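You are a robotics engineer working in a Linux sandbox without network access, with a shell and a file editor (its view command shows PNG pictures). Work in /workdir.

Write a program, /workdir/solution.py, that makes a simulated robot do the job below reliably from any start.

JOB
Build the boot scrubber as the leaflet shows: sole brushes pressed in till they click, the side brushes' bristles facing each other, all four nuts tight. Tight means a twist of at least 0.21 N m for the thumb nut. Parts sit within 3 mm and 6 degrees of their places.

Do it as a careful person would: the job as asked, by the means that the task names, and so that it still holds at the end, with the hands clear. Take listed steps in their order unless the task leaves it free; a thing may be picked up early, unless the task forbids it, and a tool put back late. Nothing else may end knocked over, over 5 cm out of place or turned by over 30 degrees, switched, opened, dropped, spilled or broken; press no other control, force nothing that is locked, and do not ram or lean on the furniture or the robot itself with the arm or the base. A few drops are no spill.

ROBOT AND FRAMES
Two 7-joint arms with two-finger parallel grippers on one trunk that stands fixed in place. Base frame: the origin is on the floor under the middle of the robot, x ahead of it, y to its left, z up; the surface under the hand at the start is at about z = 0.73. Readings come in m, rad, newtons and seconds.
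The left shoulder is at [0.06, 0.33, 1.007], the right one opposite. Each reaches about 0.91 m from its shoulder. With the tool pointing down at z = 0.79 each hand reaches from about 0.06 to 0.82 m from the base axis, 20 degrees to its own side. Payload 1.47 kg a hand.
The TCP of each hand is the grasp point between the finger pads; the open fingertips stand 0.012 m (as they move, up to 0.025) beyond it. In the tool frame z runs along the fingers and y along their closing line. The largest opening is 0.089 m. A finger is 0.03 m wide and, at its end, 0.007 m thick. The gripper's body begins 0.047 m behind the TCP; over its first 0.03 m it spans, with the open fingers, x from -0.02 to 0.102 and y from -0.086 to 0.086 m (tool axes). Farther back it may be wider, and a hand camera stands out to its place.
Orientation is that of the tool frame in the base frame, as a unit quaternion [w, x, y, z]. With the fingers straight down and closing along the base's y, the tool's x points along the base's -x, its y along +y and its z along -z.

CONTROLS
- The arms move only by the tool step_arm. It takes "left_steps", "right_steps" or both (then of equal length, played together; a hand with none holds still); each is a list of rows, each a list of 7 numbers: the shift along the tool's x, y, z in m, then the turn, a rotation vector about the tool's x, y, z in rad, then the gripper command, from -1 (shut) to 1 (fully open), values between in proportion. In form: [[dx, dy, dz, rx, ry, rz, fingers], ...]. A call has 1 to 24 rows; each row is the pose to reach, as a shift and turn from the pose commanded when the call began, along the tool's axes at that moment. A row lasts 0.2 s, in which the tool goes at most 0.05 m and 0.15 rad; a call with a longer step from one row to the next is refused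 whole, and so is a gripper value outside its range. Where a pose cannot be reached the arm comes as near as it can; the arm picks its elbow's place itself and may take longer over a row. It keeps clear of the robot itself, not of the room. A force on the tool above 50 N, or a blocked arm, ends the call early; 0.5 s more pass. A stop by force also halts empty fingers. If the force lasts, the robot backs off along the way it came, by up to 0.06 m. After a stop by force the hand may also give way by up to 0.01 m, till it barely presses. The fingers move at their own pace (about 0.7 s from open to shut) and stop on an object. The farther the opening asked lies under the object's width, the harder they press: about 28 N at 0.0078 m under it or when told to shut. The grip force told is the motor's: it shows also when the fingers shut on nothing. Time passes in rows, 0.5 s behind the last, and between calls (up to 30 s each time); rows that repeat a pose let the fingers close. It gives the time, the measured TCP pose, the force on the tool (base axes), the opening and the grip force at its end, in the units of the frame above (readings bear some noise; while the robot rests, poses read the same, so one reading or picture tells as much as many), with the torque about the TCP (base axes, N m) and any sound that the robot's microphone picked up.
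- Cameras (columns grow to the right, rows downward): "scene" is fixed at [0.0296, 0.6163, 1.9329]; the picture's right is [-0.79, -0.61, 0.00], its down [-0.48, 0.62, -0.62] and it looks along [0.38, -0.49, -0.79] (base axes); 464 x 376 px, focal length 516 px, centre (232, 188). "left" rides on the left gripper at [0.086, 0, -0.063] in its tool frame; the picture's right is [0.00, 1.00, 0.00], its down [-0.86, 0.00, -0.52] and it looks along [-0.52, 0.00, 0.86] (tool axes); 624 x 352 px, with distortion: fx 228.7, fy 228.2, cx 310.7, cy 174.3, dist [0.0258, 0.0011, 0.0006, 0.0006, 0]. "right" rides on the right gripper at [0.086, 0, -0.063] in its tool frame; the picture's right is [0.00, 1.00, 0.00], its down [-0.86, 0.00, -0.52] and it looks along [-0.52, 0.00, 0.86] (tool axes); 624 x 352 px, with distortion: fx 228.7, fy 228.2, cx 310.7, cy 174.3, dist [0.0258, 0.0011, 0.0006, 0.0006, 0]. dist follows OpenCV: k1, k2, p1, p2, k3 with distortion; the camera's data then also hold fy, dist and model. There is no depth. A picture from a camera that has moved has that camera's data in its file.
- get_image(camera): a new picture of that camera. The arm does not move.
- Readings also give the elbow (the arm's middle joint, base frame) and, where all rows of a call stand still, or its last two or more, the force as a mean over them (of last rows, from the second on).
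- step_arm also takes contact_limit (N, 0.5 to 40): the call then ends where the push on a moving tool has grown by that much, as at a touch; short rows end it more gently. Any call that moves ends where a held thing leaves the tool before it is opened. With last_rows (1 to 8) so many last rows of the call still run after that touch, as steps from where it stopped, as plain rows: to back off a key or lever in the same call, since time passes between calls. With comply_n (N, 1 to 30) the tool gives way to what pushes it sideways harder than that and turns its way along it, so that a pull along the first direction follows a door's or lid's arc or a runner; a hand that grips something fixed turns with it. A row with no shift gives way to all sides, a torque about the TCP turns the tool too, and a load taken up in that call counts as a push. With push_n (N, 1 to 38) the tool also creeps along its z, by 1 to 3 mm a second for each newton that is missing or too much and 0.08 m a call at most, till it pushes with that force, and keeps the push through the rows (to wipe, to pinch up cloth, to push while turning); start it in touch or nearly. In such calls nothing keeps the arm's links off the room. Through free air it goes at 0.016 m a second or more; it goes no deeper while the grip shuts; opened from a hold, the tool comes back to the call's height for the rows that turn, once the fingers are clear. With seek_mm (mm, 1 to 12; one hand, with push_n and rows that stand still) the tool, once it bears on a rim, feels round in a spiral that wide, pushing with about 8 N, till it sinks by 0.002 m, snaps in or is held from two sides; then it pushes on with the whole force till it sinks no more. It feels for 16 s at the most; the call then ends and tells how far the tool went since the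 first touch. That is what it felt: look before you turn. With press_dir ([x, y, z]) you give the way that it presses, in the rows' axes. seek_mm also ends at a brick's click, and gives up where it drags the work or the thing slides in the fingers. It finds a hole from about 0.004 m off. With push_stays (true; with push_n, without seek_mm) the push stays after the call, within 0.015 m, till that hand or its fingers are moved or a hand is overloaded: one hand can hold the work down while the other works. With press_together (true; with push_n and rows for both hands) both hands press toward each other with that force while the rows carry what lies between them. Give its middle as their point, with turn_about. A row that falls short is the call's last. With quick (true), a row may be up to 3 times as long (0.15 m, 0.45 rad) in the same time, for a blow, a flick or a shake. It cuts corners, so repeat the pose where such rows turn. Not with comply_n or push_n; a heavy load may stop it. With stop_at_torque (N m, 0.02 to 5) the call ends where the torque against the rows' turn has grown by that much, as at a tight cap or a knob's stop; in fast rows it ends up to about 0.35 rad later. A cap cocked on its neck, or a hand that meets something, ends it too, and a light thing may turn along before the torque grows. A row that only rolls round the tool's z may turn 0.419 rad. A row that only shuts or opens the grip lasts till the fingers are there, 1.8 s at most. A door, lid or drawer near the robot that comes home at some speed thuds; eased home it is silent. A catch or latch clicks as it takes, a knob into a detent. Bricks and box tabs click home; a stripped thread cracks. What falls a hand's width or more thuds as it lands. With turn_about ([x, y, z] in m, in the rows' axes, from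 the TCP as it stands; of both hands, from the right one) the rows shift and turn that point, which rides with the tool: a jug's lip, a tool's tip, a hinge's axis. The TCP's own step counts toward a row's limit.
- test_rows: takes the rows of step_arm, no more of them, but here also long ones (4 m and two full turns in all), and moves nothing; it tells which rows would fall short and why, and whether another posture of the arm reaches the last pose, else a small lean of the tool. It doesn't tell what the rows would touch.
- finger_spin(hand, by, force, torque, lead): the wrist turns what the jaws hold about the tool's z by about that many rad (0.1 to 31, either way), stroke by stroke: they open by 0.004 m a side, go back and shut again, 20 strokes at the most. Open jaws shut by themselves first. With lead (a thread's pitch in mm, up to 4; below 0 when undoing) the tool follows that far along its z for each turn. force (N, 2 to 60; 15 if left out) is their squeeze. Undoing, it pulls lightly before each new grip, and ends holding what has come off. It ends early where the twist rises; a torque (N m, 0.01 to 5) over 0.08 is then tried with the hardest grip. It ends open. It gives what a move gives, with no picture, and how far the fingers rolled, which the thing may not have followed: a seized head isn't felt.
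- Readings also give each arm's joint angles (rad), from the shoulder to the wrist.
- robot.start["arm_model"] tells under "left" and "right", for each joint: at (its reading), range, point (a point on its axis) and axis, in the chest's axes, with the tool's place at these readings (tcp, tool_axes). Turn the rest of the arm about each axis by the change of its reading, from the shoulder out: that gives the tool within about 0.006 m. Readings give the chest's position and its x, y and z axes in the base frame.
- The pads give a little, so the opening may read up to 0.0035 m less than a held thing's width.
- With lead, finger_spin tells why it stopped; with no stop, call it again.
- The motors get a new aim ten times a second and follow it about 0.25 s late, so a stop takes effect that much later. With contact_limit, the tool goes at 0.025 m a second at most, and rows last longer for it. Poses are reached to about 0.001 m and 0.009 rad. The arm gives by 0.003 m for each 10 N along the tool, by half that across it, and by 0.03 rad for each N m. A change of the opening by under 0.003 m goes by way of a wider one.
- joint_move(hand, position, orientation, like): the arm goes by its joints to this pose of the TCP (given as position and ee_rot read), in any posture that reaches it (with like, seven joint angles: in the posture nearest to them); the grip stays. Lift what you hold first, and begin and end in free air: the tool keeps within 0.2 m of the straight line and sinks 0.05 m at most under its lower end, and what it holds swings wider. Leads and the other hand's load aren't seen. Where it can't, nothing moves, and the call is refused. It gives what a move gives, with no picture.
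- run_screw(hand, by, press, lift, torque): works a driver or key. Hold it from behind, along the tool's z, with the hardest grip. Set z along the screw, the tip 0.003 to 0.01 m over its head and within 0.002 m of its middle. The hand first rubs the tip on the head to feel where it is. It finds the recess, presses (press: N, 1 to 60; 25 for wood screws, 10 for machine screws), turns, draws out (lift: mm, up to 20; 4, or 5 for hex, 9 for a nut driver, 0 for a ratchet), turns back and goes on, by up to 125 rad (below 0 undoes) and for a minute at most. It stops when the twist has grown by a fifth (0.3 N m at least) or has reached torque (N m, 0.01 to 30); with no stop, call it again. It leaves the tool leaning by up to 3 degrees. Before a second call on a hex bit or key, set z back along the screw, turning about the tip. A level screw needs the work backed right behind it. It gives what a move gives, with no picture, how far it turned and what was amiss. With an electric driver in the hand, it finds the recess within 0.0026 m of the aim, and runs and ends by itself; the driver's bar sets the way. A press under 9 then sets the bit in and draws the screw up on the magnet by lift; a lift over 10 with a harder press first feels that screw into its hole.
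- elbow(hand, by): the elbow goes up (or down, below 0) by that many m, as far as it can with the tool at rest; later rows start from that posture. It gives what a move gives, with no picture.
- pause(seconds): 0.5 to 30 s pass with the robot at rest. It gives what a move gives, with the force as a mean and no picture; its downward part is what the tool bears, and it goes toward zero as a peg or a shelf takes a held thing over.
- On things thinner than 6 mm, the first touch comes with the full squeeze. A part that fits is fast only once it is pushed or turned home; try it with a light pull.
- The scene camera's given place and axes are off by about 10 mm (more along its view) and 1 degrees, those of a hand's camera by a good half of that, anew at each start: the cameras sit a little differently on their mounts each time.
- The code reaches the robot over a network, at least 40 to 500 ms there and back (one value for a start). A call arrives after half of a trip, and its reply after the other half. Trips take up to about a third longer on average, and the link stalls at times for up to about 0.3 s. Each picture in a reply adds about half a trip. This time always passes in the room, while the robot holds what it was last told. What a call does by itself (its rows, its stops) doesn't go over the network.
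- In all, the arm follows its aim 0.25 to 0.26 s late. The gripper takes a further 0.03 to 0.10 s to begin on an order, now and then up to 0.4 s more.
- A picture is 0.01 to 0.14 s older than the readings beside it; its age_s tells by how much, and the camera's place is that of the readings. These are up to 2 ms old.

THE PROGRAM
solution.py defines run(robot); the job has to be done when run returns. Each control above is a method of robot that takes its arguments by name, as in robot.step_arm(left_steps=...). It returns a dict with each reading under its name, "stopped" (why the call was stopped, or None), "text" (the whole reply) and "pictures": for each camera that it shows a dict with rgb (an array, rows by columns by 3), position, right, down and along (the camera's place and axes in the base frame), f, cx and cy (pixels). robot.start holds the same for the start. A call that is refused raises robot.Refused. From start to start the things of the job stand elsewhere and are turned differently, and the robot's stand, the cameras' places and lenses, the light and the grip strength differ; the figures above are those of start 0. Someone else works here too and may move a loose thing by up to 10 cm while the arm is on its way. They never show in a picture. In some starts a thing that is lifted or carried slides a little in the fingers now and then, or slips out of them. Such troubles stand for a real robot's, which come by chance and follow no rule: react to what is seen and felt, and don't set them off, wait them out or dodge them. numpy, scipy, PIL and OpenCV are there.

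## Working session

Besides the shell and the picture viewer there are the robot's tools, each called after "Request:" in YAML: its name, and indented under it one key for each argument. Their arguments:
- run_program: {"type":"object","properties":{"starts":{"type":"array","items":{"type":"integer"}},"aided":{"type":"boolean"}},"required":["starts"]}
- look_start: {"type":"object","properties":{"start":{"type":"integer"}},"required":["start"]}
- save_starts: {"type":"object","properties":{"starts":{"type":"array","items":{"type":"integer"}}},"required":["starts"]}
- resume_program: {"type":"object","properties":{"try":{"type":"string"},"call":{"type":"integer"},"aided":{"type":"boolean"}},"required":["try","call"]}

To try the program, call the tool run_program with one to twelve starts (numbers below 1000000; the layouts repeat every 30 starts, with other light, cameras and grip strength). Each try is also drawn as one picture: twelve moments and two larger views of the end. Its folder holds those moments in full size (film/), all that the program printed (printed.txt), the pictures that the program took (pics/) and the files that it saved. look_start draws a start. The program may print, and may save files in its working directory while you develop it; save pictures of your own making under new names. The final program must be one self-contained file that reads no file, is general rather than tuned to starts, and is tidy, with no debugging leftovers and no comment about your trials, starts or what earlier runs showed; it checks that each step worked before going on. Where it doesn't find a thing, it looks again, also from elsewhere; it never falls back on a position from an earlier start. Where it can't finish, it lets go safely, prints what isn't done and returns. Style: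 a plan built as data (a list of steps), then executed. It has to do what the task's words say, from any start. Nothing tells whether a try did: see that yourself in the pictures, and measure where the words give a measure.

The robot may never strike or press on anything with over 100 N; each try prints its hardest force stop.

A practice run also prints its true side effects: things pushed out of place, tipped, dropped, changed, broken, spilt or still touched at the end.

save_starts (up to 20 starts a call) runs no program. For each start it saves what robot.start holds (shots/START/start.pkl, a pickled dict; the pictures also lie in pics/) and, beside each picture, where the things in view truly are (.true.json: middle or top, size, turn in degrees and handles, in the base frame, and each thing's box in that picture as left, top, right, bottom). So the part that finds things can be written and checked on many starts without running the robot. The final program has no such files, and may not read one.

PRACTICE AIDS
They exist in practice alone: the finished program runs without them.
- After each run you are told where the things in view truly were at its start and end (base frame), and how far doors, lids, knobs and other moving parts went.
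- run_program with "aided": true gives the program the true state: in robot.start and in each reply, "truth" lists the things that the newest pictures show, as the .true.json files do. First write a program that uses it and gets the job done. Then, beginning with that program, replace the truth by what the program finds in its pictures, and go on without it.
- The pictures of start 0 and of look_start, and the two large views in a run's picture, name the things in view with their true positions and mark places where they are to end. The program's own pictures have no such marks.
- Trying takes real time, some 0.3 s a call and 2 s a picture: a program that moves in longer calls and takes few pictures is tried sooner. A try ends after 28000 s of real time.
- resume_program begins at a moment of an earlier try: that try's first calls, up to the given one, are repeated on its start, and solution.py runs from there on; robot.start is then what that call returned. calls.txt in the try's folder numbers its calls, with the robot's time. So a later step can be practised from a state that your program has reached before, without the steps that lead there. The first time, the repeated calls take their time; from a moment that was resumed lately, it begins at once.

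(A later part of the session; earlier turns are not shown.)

Request:
run_program:
  starts: [1081,1082,1083,1085,1087,1089,1090,1092,1093,1094,1096,1097]

```text
start 1081: the program ran to its end; ended at 1989 s after 596 calls; force stops 0; side effects: none; picture: runs/027_start1081/film.png
truly, at the start (base frame, m): spacer sleeve middle [0.62, 0.219, 0.764], turned -127.0 degrees; spacer sleeve middle [0.29, 0.161, 0.752], turned 142.0 degrees; spacer sleeve middle [0.378, 0.222, 0.764], turned 50.0 degrees; spacer sleeve middle [0.35, 0.162, 0.764], turned -31.0 degrees; side brush middle [0.548, -0.235, 0.762], turned 0.0 degrees; mud bar middle [0.41, -0.255, 0.766], turned -90.0 degrees; side brush middle [0.702, -0.278, 0.758], turned 73.0 degrees; mud bar middle [0.48, -0.255, 0.766], turned -90.0 degrees; sole brush middle [0.43, 0.325, 0.762], turned -90.0 degrees; sole brush middle [0.515, 0.325, 0.762], turned -90.0 degrees; sole brush middle [0.6, 0.325, 0.762], turned -90.0 degrees; thumb nut middle [0.376, -0.298, 0.75], turned 89.0 degrees; thumb nut middle [0.285, -0.341, 0.738], turned -57.0 degrees; thumb nut middle [0.404, -0.36, 0.75], turned 26.0 degrees; thumb nut middle [0.32, -0.152, 0.75], turned -32.0 degrees; boot scrubber base middle [0.515, 0.045, 0.796], turned -90.0 degrees
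truly, at the end (base frame, m): spacer sleeve middle [0.449, -0.047, 0.774], turned -28.0 degrees; spacer sleeve middle [0.579, -0.047, 0.774], turned -76.0 degrees; spacer sleeve middle [0.58, 0.137, 0.774], turned -6.0 degrees; spacer sleeve middle [0.45, 0.137, 0.774], turned -42.0 degrees; side brush middle [0.515, 0.126, 0.817], turned -90.0 degrees; mud bar middle [0.395, 0.046, 0.776], turned -90.0 degrees; side brush middle [0.515, -0.035, 0.817], turned 90.0 degrees; mud bar middle [0.635, 0.045, 0.776], turned -90.0 degrees; sole brush middle [0.515, 0.045, 0.772], turned 90.0 degrees; sole brush middle [0.453, 0.045, 0.772], turned 90.0 degrees; sole brush middle [0.577, 0.045, 0.772], turned 90.0 degrees; thumb nut middle [0.45, 0.137, 0.845], turned 138.0 degrees; thumb nut middle [0.45, -0.047, 0.845], turned 120.0 degrees; thumb nut middle [0.58, -0.047, 0.845], turned 75.0 degrees; thumb nut middle [0.58, 0.137, 0.845], turned 111.0 degrees
Setback with the sleeve on the near right stud: the part slipped from the left hand.
Setback with the thumb nut tight on the near left stud: the part slipped from the right hand.
Setback with the thumb nut tight on the far right stud: the part slipped from the right hand.
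The boot scrubber is built.

start 1082: the program ran to its end; ended at 1638 s after 447 calls; force stops 0; side effects: none; picture: runs/027_start1082/film.png
truly, at the start (base frame, m): spacer sleeve middle [0.239, 0.251, 0.752], turned 11.0 degrees; spacer sleeve middle [0.344, 0.02, 0.764], turned 2.0 degrees; spacer sleeve middle [0.567, 0.041, 0.764], turned 79.0 degrees; spacer sleeve middle [0.327, 0.061, 0.764], turned -92.0 degrees; side brush middle [0.498, -0.435, 0.762], turned 0.0 degrees; mud bar middle [0.36, -0.455, 0.766], turned -90.0 degrees; side brush middle [0.667, -0.491, 0.757], turned -126.0 degrees; mud bar middle [0.43, -0.455, 0.766], turned -90.0 degrees; sole brush middle [0.38, 0.125, 0.762], turned -90.0 degrees; sole brush middle [0.449, 0.023, 0.762], turned -6.0 degrees; sole brush middle [0.578, 0.087, 0.762], turned 178.0 degrees; thumb nut middle [0.44, -0.317, 0.75], turned -77.0 degrees; thumb nut middle [0.265, -0.517, 0.75], turned -48.0 degrees; thumb nut middle [0.533, -0.564, 0.75], turned -77.0 degrees; thumb nut middle [0.384, -0.319, 0.75], turned -72.0 degrees; boot scrubber base middle [0.465, -0.155, 0.796], turned -90.0 degrees
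truly, at the end (base frame, m): spacer sleeve middle [0.4, -0.248, 0.774], turned 128.0 degrees; side brush middle [0.465, -0.075, 0.817], turned -90.0 degrees; mud bar middle [0.345, -0.155, 0.776], turned -90.0 degrees; side brush middle [0.465, -0.235, 0.817], turned 90.0 degrees; mud bar middle [0.585, -0.155, 0.776], turned -90.0 degrees; sole brush middle [0.527, -0.155, 0.772], turned 90.0 degrees; sole brush middle [0.403, -0.155, 0.772], turned 90.0 degrees; sole brush middle [0.465, -0.155, 0.772], turned 90.0 degrees; thumb nut middle [0.4, -0.063, 0.845], turned 97.0 degrees; thumb nut middle [0.53, -0.063, 0.845], turned 90.0 degrees; thumb nut middle [0.4, -0.247, 0.845], turned -139.0 degrees; thumb nut middle [0.53, -0.247, 0.845], turned -75.0 degrees
Setback with the sleeve on the far right stud: the part slipped from the right hand.
The boot scrubber is built.

start 1083: the program ran to its end; ended at 1755 s after 472 calls; force stops 0; side effects: none; picture: runs/027_start1083/film.png
truly, at the start (base frame, m): spacer sleeve middle [0.617, 0.231, 0.764], turned 63.0 degrees; spacer sleeve middle [0.333, 0.212, 0.752], turned 153.0 degrees; spacer sleeve middle [0.566, 0.198, 0.764], turned -65.0 degrees; spacer sleeve middle [0.459, 0.238, 0.764], turned -167.0 degrees; side brush middle [0.597, -0.235, 0.762], turned 0.0 degrees; mud bar middle [0.46, -0.255, 0.766], turned -90.0 degrees; side brush middle [0.734, -0.297, 0.759], turned -40.0 degrees; mud bar middle [0.53, -0.255, 0.766], turned -90.0 degrees; sole brush middle [0.48, 0.325, 0.762], turned -90.0 degrees; sole brush middle [0.565, 0.325, 0.762], turned -90.0 degrees; sole brush middle [0.65, 0.325, 0.762], turned -90.0 degrees; thumb nut middle [0.339, 0.087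, 0.74], turned -69.0 degrees; thumb nut middle [0.424, -0.284, 0.75], turned 75.0 degrees; thumb nut middle [0.395, -0.102, 0.75], turned 137.0 degrees; thumb nut middle [0.375, -0.006, 0.75], turned 176.0 degrees; boot scrubber base middle [0.565, 0.045, 0.796], turned -90.0 degrees
truly, at the end (base frame, m): spacer sleeve middle [0.5, -0.047, 0.774], turned -117.0 degrees; spacer sleeve middle [0.629, -0.047, 0.774], turned -57.0 degrees; spacer sleeve middle [0.5, 0.137, 0.774], turned -36.0 degrees; spacer sleeve middle [0.63, 0.138, 0.774], turned 128.0 degrees; side brush middle [0.565, 0.125, 0.817], turned -90.0 degrees; mud bar middle [0.445, 0.046, 0.776], turned -90.0 degrees; side brush middle [0.565, -0.035, 0.817], turned 90.0 degrees; mud bar middle [0.685, 0.045, 0.776], turned 90.0 degrees; sole brush middle [0.565, 0.045, 0.772], turned 90.0 degrees; sole brush middle [0.627, 0.045, 0.772], turned 90.0 degrees; sole brush middle [0.503, 0.045, 0.772], turned 90.0 degrees; thumb nut middle [0.5, -0.047, 0.845], turned 15.0 degrees; thumb nut middle [0.63, -0.047, 0.845], turned 23.0 degrees; thumb nut middle [0.63, 0.137, 0.845], turned -47.0 degrees; thumb nut middle [0.5, 0.137, 0.845], turned 51.0 degrees
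The boot scrubber is built.

start 1085: the program ran to its end; ended at 1852 s after 572 calls; force stops 0; side effects: none; picture: runs/027_start1085/film.png
truly, at the start (base frame, m): spacer sleeve middle [0.571, 0.096, 0.764], turned 93.0 degrees; spacer sleeve middle [0.231, 0.019, 0.752], turned 162.0 degrees; spacer sleeve middle [0.275, -0.005, 0.764], turned 180.0 degrees; spacer sleeve middle [0.275, 0.032, 0.764], turned -1.0 degrees; side brush middle [0.5, -0.396, 0.762], turned -170.0 degrees; mud bar middle [0.36, -0.405, 0.766], turned -90.0 degrees; side brush middle [0.677, -0.376, 0.757], turned -97.0 degrees; mud bar middle [0.43, -0.405, 0.766], turned -90.0 degrees; sole brush middle [0.38, 0.175, 0.762], turned -90.0 degrees; sole brush middle [0.465, 0.175, 0.762], turned -90.0 degrees; sole brush middle [0.395, 0.064, 0.762], turned 176.0 degrees; thumb nut middle [0.237, -0.178, 0.74], turned 74.0 degrees; thumb nut middle [0.357, -0.259, 0.75], turned -114.0 degrees; thumb nut middle [0.304, -0.375, 0.75], turned -176.0 degrees; thumb nut middle [0.292, -0.237, 0.75], turned -128.0 degrees; boot scrubber base middle [0.465, -0.105, 0.796], turned -90.0 degrees
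truly, at the end (base frame, m): spacer sleeve middle [0.53, -0.013, 0.774], turned 37.0 degrees; spacer sleeve middle [0.4, -0.014, 0.774], turned -149.0 degrees; side brush middle [0.465, -0.025, 0.817], turned -90.0 degrees; mud bar middle [0.344, -0.105, 0.776], turned -90.0 degrees; side brush middle [0.464, -0.185, 0.817], turned 90.0 degrees; mud bar middle [0.585, -0.106, 0.776], turned -90.0 degrees; sole brush middle [0.403, -0.105, 0.772], turned 90.0 degrees; sole brush middle [0.527, -0.105, 0.772], turned 90.0 degrees; sole brush middle [0.465, -0.105, 0.772], turned -90.0 degrees; thumb nut middle [0.4, -0.197, 0.845], turned 156.0 degrees; thumb nut middle [0.53, -0.013, 0.845], turned 33.0 degrees; thumb nut middle [0.4, -0.013, 0.845], turned 22.0 degrees; thumb nut middle [0.53, -0.197, 0.845], turned -111.0 degrees
Setback with the sole brush in the middle pocket: the part slipped from the left hand.
Setback with the left side brush on its studs: the fingers met something on their way to the side brush.
Setback with the thumb nut tight on the near right stud: the part slipped from the left hand.
Setback with the thumb nut tight on the near right stud: the part slipped from the left hand.
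The boot scrubber is built.

start 1087: the program ran to its end; ended at 1800 s after 426 calls; force stops 0; side effects: none; picture: runs/027_start1087/film.png
truly, at the start (base frame, m): spacer sleeve middle [0.361, 0.119, 0.764], turned -114.0 degrees; spacer sleeve middle [0.34, 0.342, 0.752], turned 165.0 degrees; spacer sleeve middle [0.451, 0.212, 0.764], turned 144.0 degrees; spacer sleeve middle [0.354, 0.197, 0.764], turned -58.0 degrees; side brush middle [0.598, -0.235, 0.762], turned 0.0 degrees; mud bar middle [0.46, -0.255, 0.766], turned -90.0 degrees; side brush middle [0.754, -0.294, 0.758], turned -86.0 degrees; mud bar middle [0.53, -0.255, 0.766], turned -90.0 degrees; sole brush middle [0.48, 0.325, 0.762], turned -90.0 degrees; sole brush middle [0.565, 0.325, 0.762], turned -90.0 degrees; sole brush middle [0.65, 0.325, 0.762], turned -90.0 degrees; thumb nut middle [0.387, 0.022, 0.75], turned 117.0 degrees; thumb nut middle [0.53, -0.114, 0.75], turned -158.0 degrees; thumb nut middle [0.394, -0.208, 0.75], turned -15.0 degrees; thumb nut middle [0.668, -0.187, 0.75], turned -39.0 degrees; boot scrubber base middle [0.565, 0.045, 0.796], turned -90.0 degrees
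truly, at the end (base frame, m): spacer sleeve middle [0.5, -0.047, 0.774], turned -54.0 degrees; spacer sleeve middle [0.63, 0.137, 0.774], turned 83.0 degrees; spacer sleeve middle [0.63, -0.047, 0.774], turned 99.0 degrees; side brush middle [0.565, 0.125, 0.817], turned -90.0 degrees; mud bar middle [0.445, 0.046, 0.776], turned -90.0 degrees; side brush middle [0.565, -0.035, 0.817], turned 90.0 degrees; mud bar middle [0.684, 0.045, 0.776], turned 90.0 degrees; sole brush middle [0.565, 0.045, 0.772], turned 90.0 degrees; sole brush middle [0.503, 0.045, 0.772], turned 90.0 degrees; sole brush middle [0.627, 0.045, 0.772], turned 90.0 degrees; thumb nut middle [0.5, -0.047, 0.845], turned 135.0 degrees; thumb nut middle [0.63, 0.137, 0.845], turned -46.0 degrees; thumb nut middle [0.5, 0.137, 0.845], turned -162.0 degrees; thumb nut middle [0.63, -0.047, 0.845], turned -89.0 degrees
The boot scrubber is built.

start 1089: the program ran to its end; ended at 1954 s after 606 calls; force stops 0; side effects: none; picture: runs/027_start1089/film.png
truly, at the start (base frame, m): spacer sleeve middle [0.339, 0.13, 0.752], turned 64.0 degrees; spacer sleeve middle [0.671, 0.022, 0.764], turned -137.0 degrees; spacer sleeve middle [0.389, -0.142, 0.764], turned 130.0 degrees; spacer sleeve middle [0.362, -0.004, 0.764], turned 15.0 degrees; side brush middle [0.598, -0.435, 0.762], turned 0.0 degrees; mud bar middle [0.46, -0.455, 0.766], turned -90.0 degrees; side brush middle [0.688, -0.405, 0.762], turned -178.0 degrees; mud bar middle [0.53, -0.455, 0.766], turned -90.0 degrees; sole brush middle [0.464, 0.042, 0.762], turned 91.0 degrees; sole brush middle [0.565, 0.125, 0.762], turned -90.0 degrees; sole brush middle [0.65, 0.125, 0.762], turned -90.0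 degrees; thumb nut middle [0.437, -0.323, 0.75], turned 148.0 degrees; thumb nut middle [0.335, -0.186, 0.738], turned -26.0 degrees; thumb nut middle [0.537, -0.329, 0.75], turned 74.0 degrees; thumb nut middle [0.389, -0.408, 0.75], turned -155.0 degrees; boot scrubber base middle [0.565, -0.155, 0.796], turned -90.0 degrees
truly, at the end (base frame, m): side brush middle [0.565, -0.075, 0.817], turned -90.0 degrees; mud bar middle [0.445, -0.155, 0.776], turned -90.0 degrees; side brush middle [0.565, -0.235, 0.817], turned 90.0 degrees; mud bar middle [0.686, -0.155, 0.776], turned -90.0 degrees; sole brush middle [0.565, -0.155, 0.772], turned 90.0 degrees; sole brush middle [0.627, -0.155, 0.772], turned 90.0 degrees; sole brush middle [0.503, -0.155, 0.772], turned 90.0 degrees; thumb nut middle [0.5, -0.063, 0.845], turned 57.0 degrees; thumb nut middle [0.5, -0.247, 0.845], turned -1.0 degrees; thumb nut middle [0.63, -0.247, 0.845], turned 88.0 degrees; thumb nut middle [0.63, -0.063, 0.845], turned -21.0 degrees
Setback with the sole brush in the middle pocket: the sole brush has slid, or met something on its way.
Setback with the sleeve on the far right stud: the part slipped from the right hand.
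Setback with the thumb nut tight on the near left stud: the part slipped from the right hand.
The boot scrubber is built.

start 1090: the program ran to its end; ended at 1812 s after 512 calls; force stops 0; side effects: none; picture: runs/027_start1090/film.png
truly, at the start (base frame, m): spacer sleeve middle [0.283, 0.282, 0.764], turned -171.0 degrees; spacer sleeve middle [0.233, 0.492, 0.752], turned -29.0 degrees; spacer sleeve middle [0.468, 0.216, 0.764], turned 171.0 degrees; spacer sleeve middle [0.336, 0.247, 0.764], turned 170.0 degrees; side brush middle [0.498, -0.235, 0.762], turned 0.0 degrees; mud bar middle [0.36, -0.255, 0.766], turned -90.0 degrees; side brush middle [0.638, -0.27, 0.759], turned 94.0 degrees; mud bar middle [0.43, -0.255, 0.766], turned -90.0 degrees; sole brush middle [0.38, 0.325, 0.762], turned -90.0 degrees; sole brush middle [0.266, 0.152, 0.762], turned 61.0 degrees; sole brush middle [0.55, 0.325, 0.762], turned -90.0 degrees; thumb nut middle [0.299, -0.429, 0.738], turned 118.0 degrees; thumb nut middle [0.392, -0.11, 0.75], turned 89.0 degrees; thumb nut middle [0.344, -0.357, 0.75], turned 82.0 degrees; thumb nut middle [0.271, -0.365, 0.75], turned -53.0 degrees; boot scrubber base middle [0.465, 0.045, 0.796], turned -90.0 degrees
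truly, at the end (base frame, m): spacer sleeve middle [0.529, -0.047, 0.774], turned 8.0 degrees; spacer sleeve middle [0.4, -0.047, 0.774], turned 126.0 degrees; spacer sleeve middle [0.529, 0.138, 0.774], turned 139.0 degrees; spacer sleeve middle [0.399, 0.137, 0.774], turned 170.0 degrees; side brush middle [0.464, -0.035, 0.817], turned 90.0 degrees; mud bar middle [0.345, 0.046, 0.776], turned -90.0 degrees; side brush middle [0.464, 0.126, 0.817], turned -90.0 degrees; mud bar middle [0.585, 0.045, 0.776], turned -90.0 degrees; sole brush middle [0.403, 0.045, 0.772], turned 90.0 degrees; sole brush middle [0.465, 0.045, 0.772], turned -90.0 degrees; sole brush middle [0.527, 0.045, 0.772], turned 90.0 degrees; thumb nut middle [0.4, 0.137, 0.845], turned -71.0 degrees; thumb nut middle [0.53, -0.047, 0.845], turned 106.0 degrees; thumb nut middle [0.53, 0.137, 0.845], turned -171.0 degrees; thumb nut middle [0.4, -0.047, 0.845], turned -15.0 degrees
Setback with the thumb nut tight on the near right stud: the left arm has no free way.
Setback with the thumb nut tight on the near right stud: the left arm has no free way.
Setback with the thumb nut tight on the near right stud: the left arm has no free way.
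Setback with the thumb nut tight on the near right stud: the left arm has no free way.
Setback with the thumb nut tight on the near right stud: the left arm has no free way.
The boot scrubber is built.

start 1092: the program ran to its end; ended at 1742 s after 467 calls; force stops 0; side effects: none; picture: runs/027_start1092/film.png
truly, at the start (base frame, m): spacer sleeve middle [0.37, 0.121, 0.764], turned -78.0 degrees; spacer sleeve middle [0.561, 0.129, 0.764], turned -163.0 degrees; spacer sleeve middle [0.6, 0.126, 0.764], turned 13.0 degrees; spacer sleeve middle [0.336, 0.342, 0.752], turned -133.0 degrees; side brush middle [0.598, -0.335, 0.762], turned 0.0 degrees; mud bar middle [0.46, -0.355, 0.766], turned -90.0 degrees; side brush middle [0.728, -0.383, 0.759], turned -25.0 degrees; mud bar middle [0.53, -0.355, 0.766], turned -90.0 degrees; sole brush middle [0.48, 0.225, 0.762], turned -90.0 degrees; sole brush middle [0.565, 0.225, 0.762], turned -90.0 degrees; sole brush middle [0.65, 0.225, 0.762], turned -90.0 degrees; thumb nut middle [0.416, -0.465, 0.75], turned 10.0 degrees; thumb nut middle [0.461, -0.519, 0.738], turned 112.0 degrees; thumb nut middle [0.372, -0.13, 0.75], turned -124.0 degrees; thumb nut middle [0.393, -0.351, 0.75], turned 97.0 degrees; boot scrubber base middle [0.565, -0.055, 0.796], turned -90.0 degrees
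truly, at the end (base frame, m): side brush middle [0.565, 0.025, 0.817], turned -90.0 degrees; mud bar middle [0.445, -0.054, 0.776], turned -90.0 degrees; side brush middle [0.565, -0.135, 0.817], turned 90.0 degrees; mud bar middle [0.685, -0.056, 0.776], turned -90.0 degrees; sole brush middle [0.627, -0.055, 0.772], turned 90.0 degrees; sole brush middle [0.503, -0.055, 0.772], turned 90.0 degrees; sole brush middle [0.565, -0.055, 0.772], turned 90.0 degrees; thumb nut middle [0.5, -0.147, 0.845], turned -60.0 degrees; thumb nut middle [0.5, 0.037, 0.845], turned -75.0 degrees; thumb nut middle [0.63, 0.037, 0.845], turned 78.0 degrees; thumb nut middle [0.63, -0.147, 0.845], turned 116.0 degrees
Setback with the thumb nut tight on the far left stud: the fingers did not close on the thumb nut.
The boot scrubber is built.

start 1093: the program ran to its end; ended at 1727 s after 441 calls; force stops 0; side effects: none; picture: runs/027_start1093/film.png
truly, at the start (base frame, m): spacer sleeve middle [0.234, 0.265, 0.752], turned -91.0 degrees; spacer sleeve middle [0.381, 0.143, 0.764], turned -28.0 degrees; spacer sleeve middle [0.43, 0.184, 0.764], turned -9.0 degrees; spacer sleeve middle [0.238, 0.213, 0.752], turned -1.0 degrees; side brush middle [0.506, -0.293, 0.762], turned 3.0 degrees; mud bar middle [0.36, -0.305, 0.766], turned -90.0 degrees; side brush middle [0.584, -0.285, 0.762], turned 0.0 degrees; mud bar middle [0.43, -0.305, 0.766], turned -90.0 degrees; sole brush middle [0.38, 0.275, 0.762], turned -90.0 degrees; sole brush middle [0.465, 0.275, 0.762], turned -90.0 degrees; sole brush middle [0.544, 0.192, 0.762], turned -84.0 degrees; thumb nut middle [0.269, -0.213, 0.75], turned 58.0 degrees; thumb nut middle [0.366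, -0.161, 0.75], turned 149.0 degrees; thumb nut middle [0.254, -0.053, 0.75], turned -87.0 degrees; thumb nut middle [0.395, -0.272, 0.75], turned 114.0 degrees; boot scrubber base middle [0.465, -0.005, 0.796], turned -90.0 degrees
truly, at the end (base frame, m): spacer sleeve middle [0.4, -0.097, 0.774], turned 59.0 degrees; spacer sleeve middle [0.4, 0.087, 0.774], turned -33.0 degrees; spacer sleeve middle [0.53, 0.088, 0.774], turned -53.0 degrees; spacer sleeve middle [0.53, -0.097, 0.774], turned -151.0 degrees; side brush middle [0.466, 0.075, 0.817], turned -90.0 degrees; mud bar middle [0.585, -0.004, 0.776], turned -90.0 degrees; side brush middle [0.465, -0.085, 0.817], turned 90.0 degrees; mud bar middle [0.345, -0.005, 0.776], turned -90.0 degrees; sole brush middle [0.465, -0.005, 0.772], turned 90.0 degrees; sole brush middle [0.403, -0.005, 0.772], turned 90.0 degrees; sole brush middle [0.527, -0.005, 0.772], turned 90.0 degrees; thumb nut middle [0.4, 0.087, 0.845], turned -96.0 degrees; thumb nut middle [0.53, -0.097, 0.845], turned 172.0 degrees; thumb nut middle [0.4, -0.097, 0.845], turned -68.0 degrees; thumb nut middle [0.53, 0.087, 0.845], turned 135.0 degrees
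Setback with the sole brush in the far pocket: the sole brush is not where it was seen.
The boot scrubber is built.

start 1094: the program ran to its end; ended at 1741 s after 498 calls; force stops 0; side effects: none; picture: runs/027_start1094/film.png
truly, at the start (base frame, m): spacer sleeve middle [0.486, 0.162, 0.764], turned 64.0 degrees; spacer sleeve middle [0.268, 0.053, 0.764], turned 138.0 degrees; spacer sleeve middle [0.264, 0.193, 0.764], turned -136.0 degrees; spacer sleeve middle [0.232, 0.337, 0.752], turned 129.0 degrees; side brush middle [0.496, -0.317, 0.762], turned -171.0 degrees; mud bar middle [0.36, -0.355, 0.766], turned -90.0 degrees; side brush middle [0.625, -0.39, 0.76], turned 24.0 degrees; mud bar middle [0.43, -0.355, 0.766], turned -90.0 degrees; sole brush middle [0.395, 0.179, 0.762], turned -178.0 degrees; sole brush middle [0.488, 0.113, 0.762], turned 0.0 degrees; sole brush middle [0.55, 0.225, 0.762], turned -90.0 degrees; thumb nut middle [0.263, -0.033, 0.75], turned 123.0 degrees; thumb nut middle [0.401, -0.246, 0.75], turned 147.0 degrees; thumb nut middle [0.283, -0.175, 0.75], turned 91.0 degrees; thumb nut middle [0.461, -0.464, 0.75], turned 38.0 degrees; boot scrubber base middle [0.465, -0.055, 0.796], turned -90.0 degrees
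truly, at the end (base frame, m): spacer sleeve middle [0.53, 0.038, 0.774], turned 37.0 degrees; spacer sleeve middle [0.529, -0.147, 0.774], turned -84.0 degrees; spacer sleeve middle [0.4, 0.037, 0.774], turned -128.0 degrees; spacer sleeve middle [0.4, -0.147, 0.774], turned -64.0 degrees; side brush middle [0.465, 0.025, 0.817], turned -90.0 degrees; mud bar middle [0.344, -0.054, 0.776], turned -90.0 degrees; side brush middle [0.465, -0.135, 0.817], turned 90.0 degrees; mud bar middle [0.584, -0.055, 0.776], turned -90.0 degrees; sole brush middle [0.403, -0.055, 0.772], turned -90.0 degrees; sole brush middle [0.465, -0.055, 0.772], turned -90.0 degrees; sole brush middle [0.527, -0.055, 0.772], turned 90.0 degrees; thumb nut middle [0.4, 0.037, 0.845], turned 24.0 degrees; thumb nut middle [0.53, 0.037, 0.845], turned -114.0 degrees; thumb nut middle [0.53, -0.147, 0.845], turned 114.0 degrees; thumb nut middle [0.4, -0.147, 0.845], turned -38.0 degrees
Setback with the thumb nut tight on the far left stud: the fingers did not close on the thumb nut.
The boot scrubber is built.

start 1096: the program ran to its end; ended at 1998 s after 548 calls; force stops 0; side effects: none; picture: runs/027_start1096/film.png
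truly, at the start (base frame, m): spacer sleeve middle [0.623, 0.219, 0.764], turned 9.0 degrees; spacer sleeve middle [0.335, 0.423, 0.752], turned -92.0 degrees; spacer sleeve middle [0.383, 0.296, 0.764], turned -172.0 degrees; spacer sleeve middle [0.387, 0.234, 0.764], turned -64.0 degrees; side brush middle [0.598, -0.235, 0.762], turned 0.0 degrees; mud bar middle [0.46, -0.255, 0.766], turned -90.0 degrees; side brush middle [0.753, -0.304, 0.758], turned 73.0 degrees; mud bar middle [0.53, -0.255, 0.766], turned -90.0 degrees; sole brush middle [0.496, 0.241, 0.762], turned 111.0 degrees; sole brush middle [0.565, 0.325, 0.762], turned -90.0 degrees; sole brush middle [0.65, 0.325, 0.762], turned -90.0 degrees; thumb nut middle [0.698, -0.145, 0.75], turned 0.0 degrees; thumb nut middle [0.402, -0.425, 0.738], turned 97.0 degrees; thumb nut middle [0.338, -0.102, 0.74], turned -16.0 degrees; thumb nut middle [0.35, -0.419, 0.738], turned 41.0 degrees; boot scrubber base middle [0.565, 0.045, 0.796], turned -90.0 degrees
truly, at the end (base frame, m): spacer sleeve middle [0.63, 0.138, 0.774], turned 5.0 degrees; spacer sleeve middle [0.5, -0.047, 0.774], turned 38.0 degrees; spacer sleeve middle [0.63, -0.047, 0.774], turned 8.0 degrees; spacer sleeve middle [0.5, 0.137, 0.774], turned -64.0 degrees; side brush middle [0.565, 0.125, 0.817], turned -90.0 degrees; mud bar middle [0.445, 0.045, 0.776], turned -90.0 degrees; side brush middle [0.565, -0.035, 0.817], turned 90.0 degrees; mud bar middle [0.685, 0.045, 0.776], turned 90.0 degrees; sole brush middle [0.627, 0.045, 0.772], turned -90.0 degrees; sole brush middle [0.565, 0.045, 0.772], turned 90.0 degrees; sole brush middle [0.503, 0.045, 0.772], turned 90.0 degrees; thumb nut middle [0.63, 0.137,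 0.845], turned 90.0 degrees; thumb nut middle [0.5, 0.137, 0.845], turned -90.0 degrees; thumb nut middle [0.5, -0.047, 0.845], turned 120.0 degrees; thumb nut middle [0.63, -0.047, 0.845], turned 32.0 degrees
Setback with the sole brush in the far pocket: the sole brush is not where it was seen.
The boot scrubber is built.

start 1097: the program ran to its end; ended at 1965 s after 591 calls; force stops 0; side effects: none; picture: runs/027_start1097/film.png
truly, at the start (base frame, m): spacer sleeve middle [0.287, 0.16, 0.752], turned -43.0 degrees; spacer sleeve middle [0.352, 0.114, 0.764], turned -10.0 degrees; spacer sleeve middle [0.386, 0.233, 0.764], turned -80.0 degrees; spacer sleeve middle [0.468, 0.168, 0.764], turned 43.0 degrees; side brush middle [0.539, -0.328, 0.762], turned -8.0 degrees; mud bar middle [0.41, -0.305, 0.766], turned -90.0 degrees; side brush middle [0.699, -0.3, 0.758], turned 66.0 degrees; mud bar middle [0.48, -0.305, 0.766], turned -90.0 degrees; sole brush middle [0.43, 0.275, 0.762], turned -90.0 degrees; sole brush middle [0.581, 0.233, 0.762], turned -2.0 degrees; sole brush middle [0.568, 0.168, 0.762], turned 7.0 degrees; thumb nut middle [0.406, -0.413, 0.75], turned 171.0 degrees; thumb nut middle [0.289, -0.252, 0.741], turned 168.0 degrees; thumb nut middle [0.291, -0.181, 0.744], turned -86.0 degrees; thumb nut middle [0.409, -0.473, 0.738], turned 99.0 degrees; boot scrubber base middle [0.515, -0.005, 0.796], turned -90.0 degrees
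truly, at the end (base frame, m): spacer sleeve middle [0.58, -0.097, 0.774], turned 97.0 degrees; spacer sleeve middle [0.449, 0.087, 0.774], turned 7.0 degrees; spacer sleeve middle [0.579, 0.088, 0.774], turned 139.0 degrees; spacer sleeve middle [0.45, -0.097, 0.774], turned 174.0 degrees; side brush middle [0.514, 0.075, 0.817], turned -90.0 degrees; mud bar middle [0.395, -0.006, 0.776], turned -90.0 degrees; side brush middle [0.514, -0.085, 0.817], turned 90.0 degrees; mud bar middle [0.634, -0.005, 0.776], turned -90.0 degrees; sole brush middle [0.577, -0.005, 0.772], turned 90.0 degrees; sole brush middle [0.515, -0.005, 0.772], turned -90.0 degrees; sole brush middle [0.453, -0.005, 0.772], turned -90.0 degrees; thumb nut middle [0.45, 0.087, 0.845], turned -18.0 degrees; thumb nut middle [0.58, -0.097, 0.845], turned 131.0 degrees; thumb nut middle [0.45, -0.097, 0.845], turned -103.0 degrees; thumb nut middle [0.58, 0.087, 0.845], turned -134.0 degrees
Setback with the sleeve on the far left stud: the part slipped from the left hand.
Setback with the thumb nut tight on the far right stud: the left arm has no free way.
The boot scrubber is built.
```

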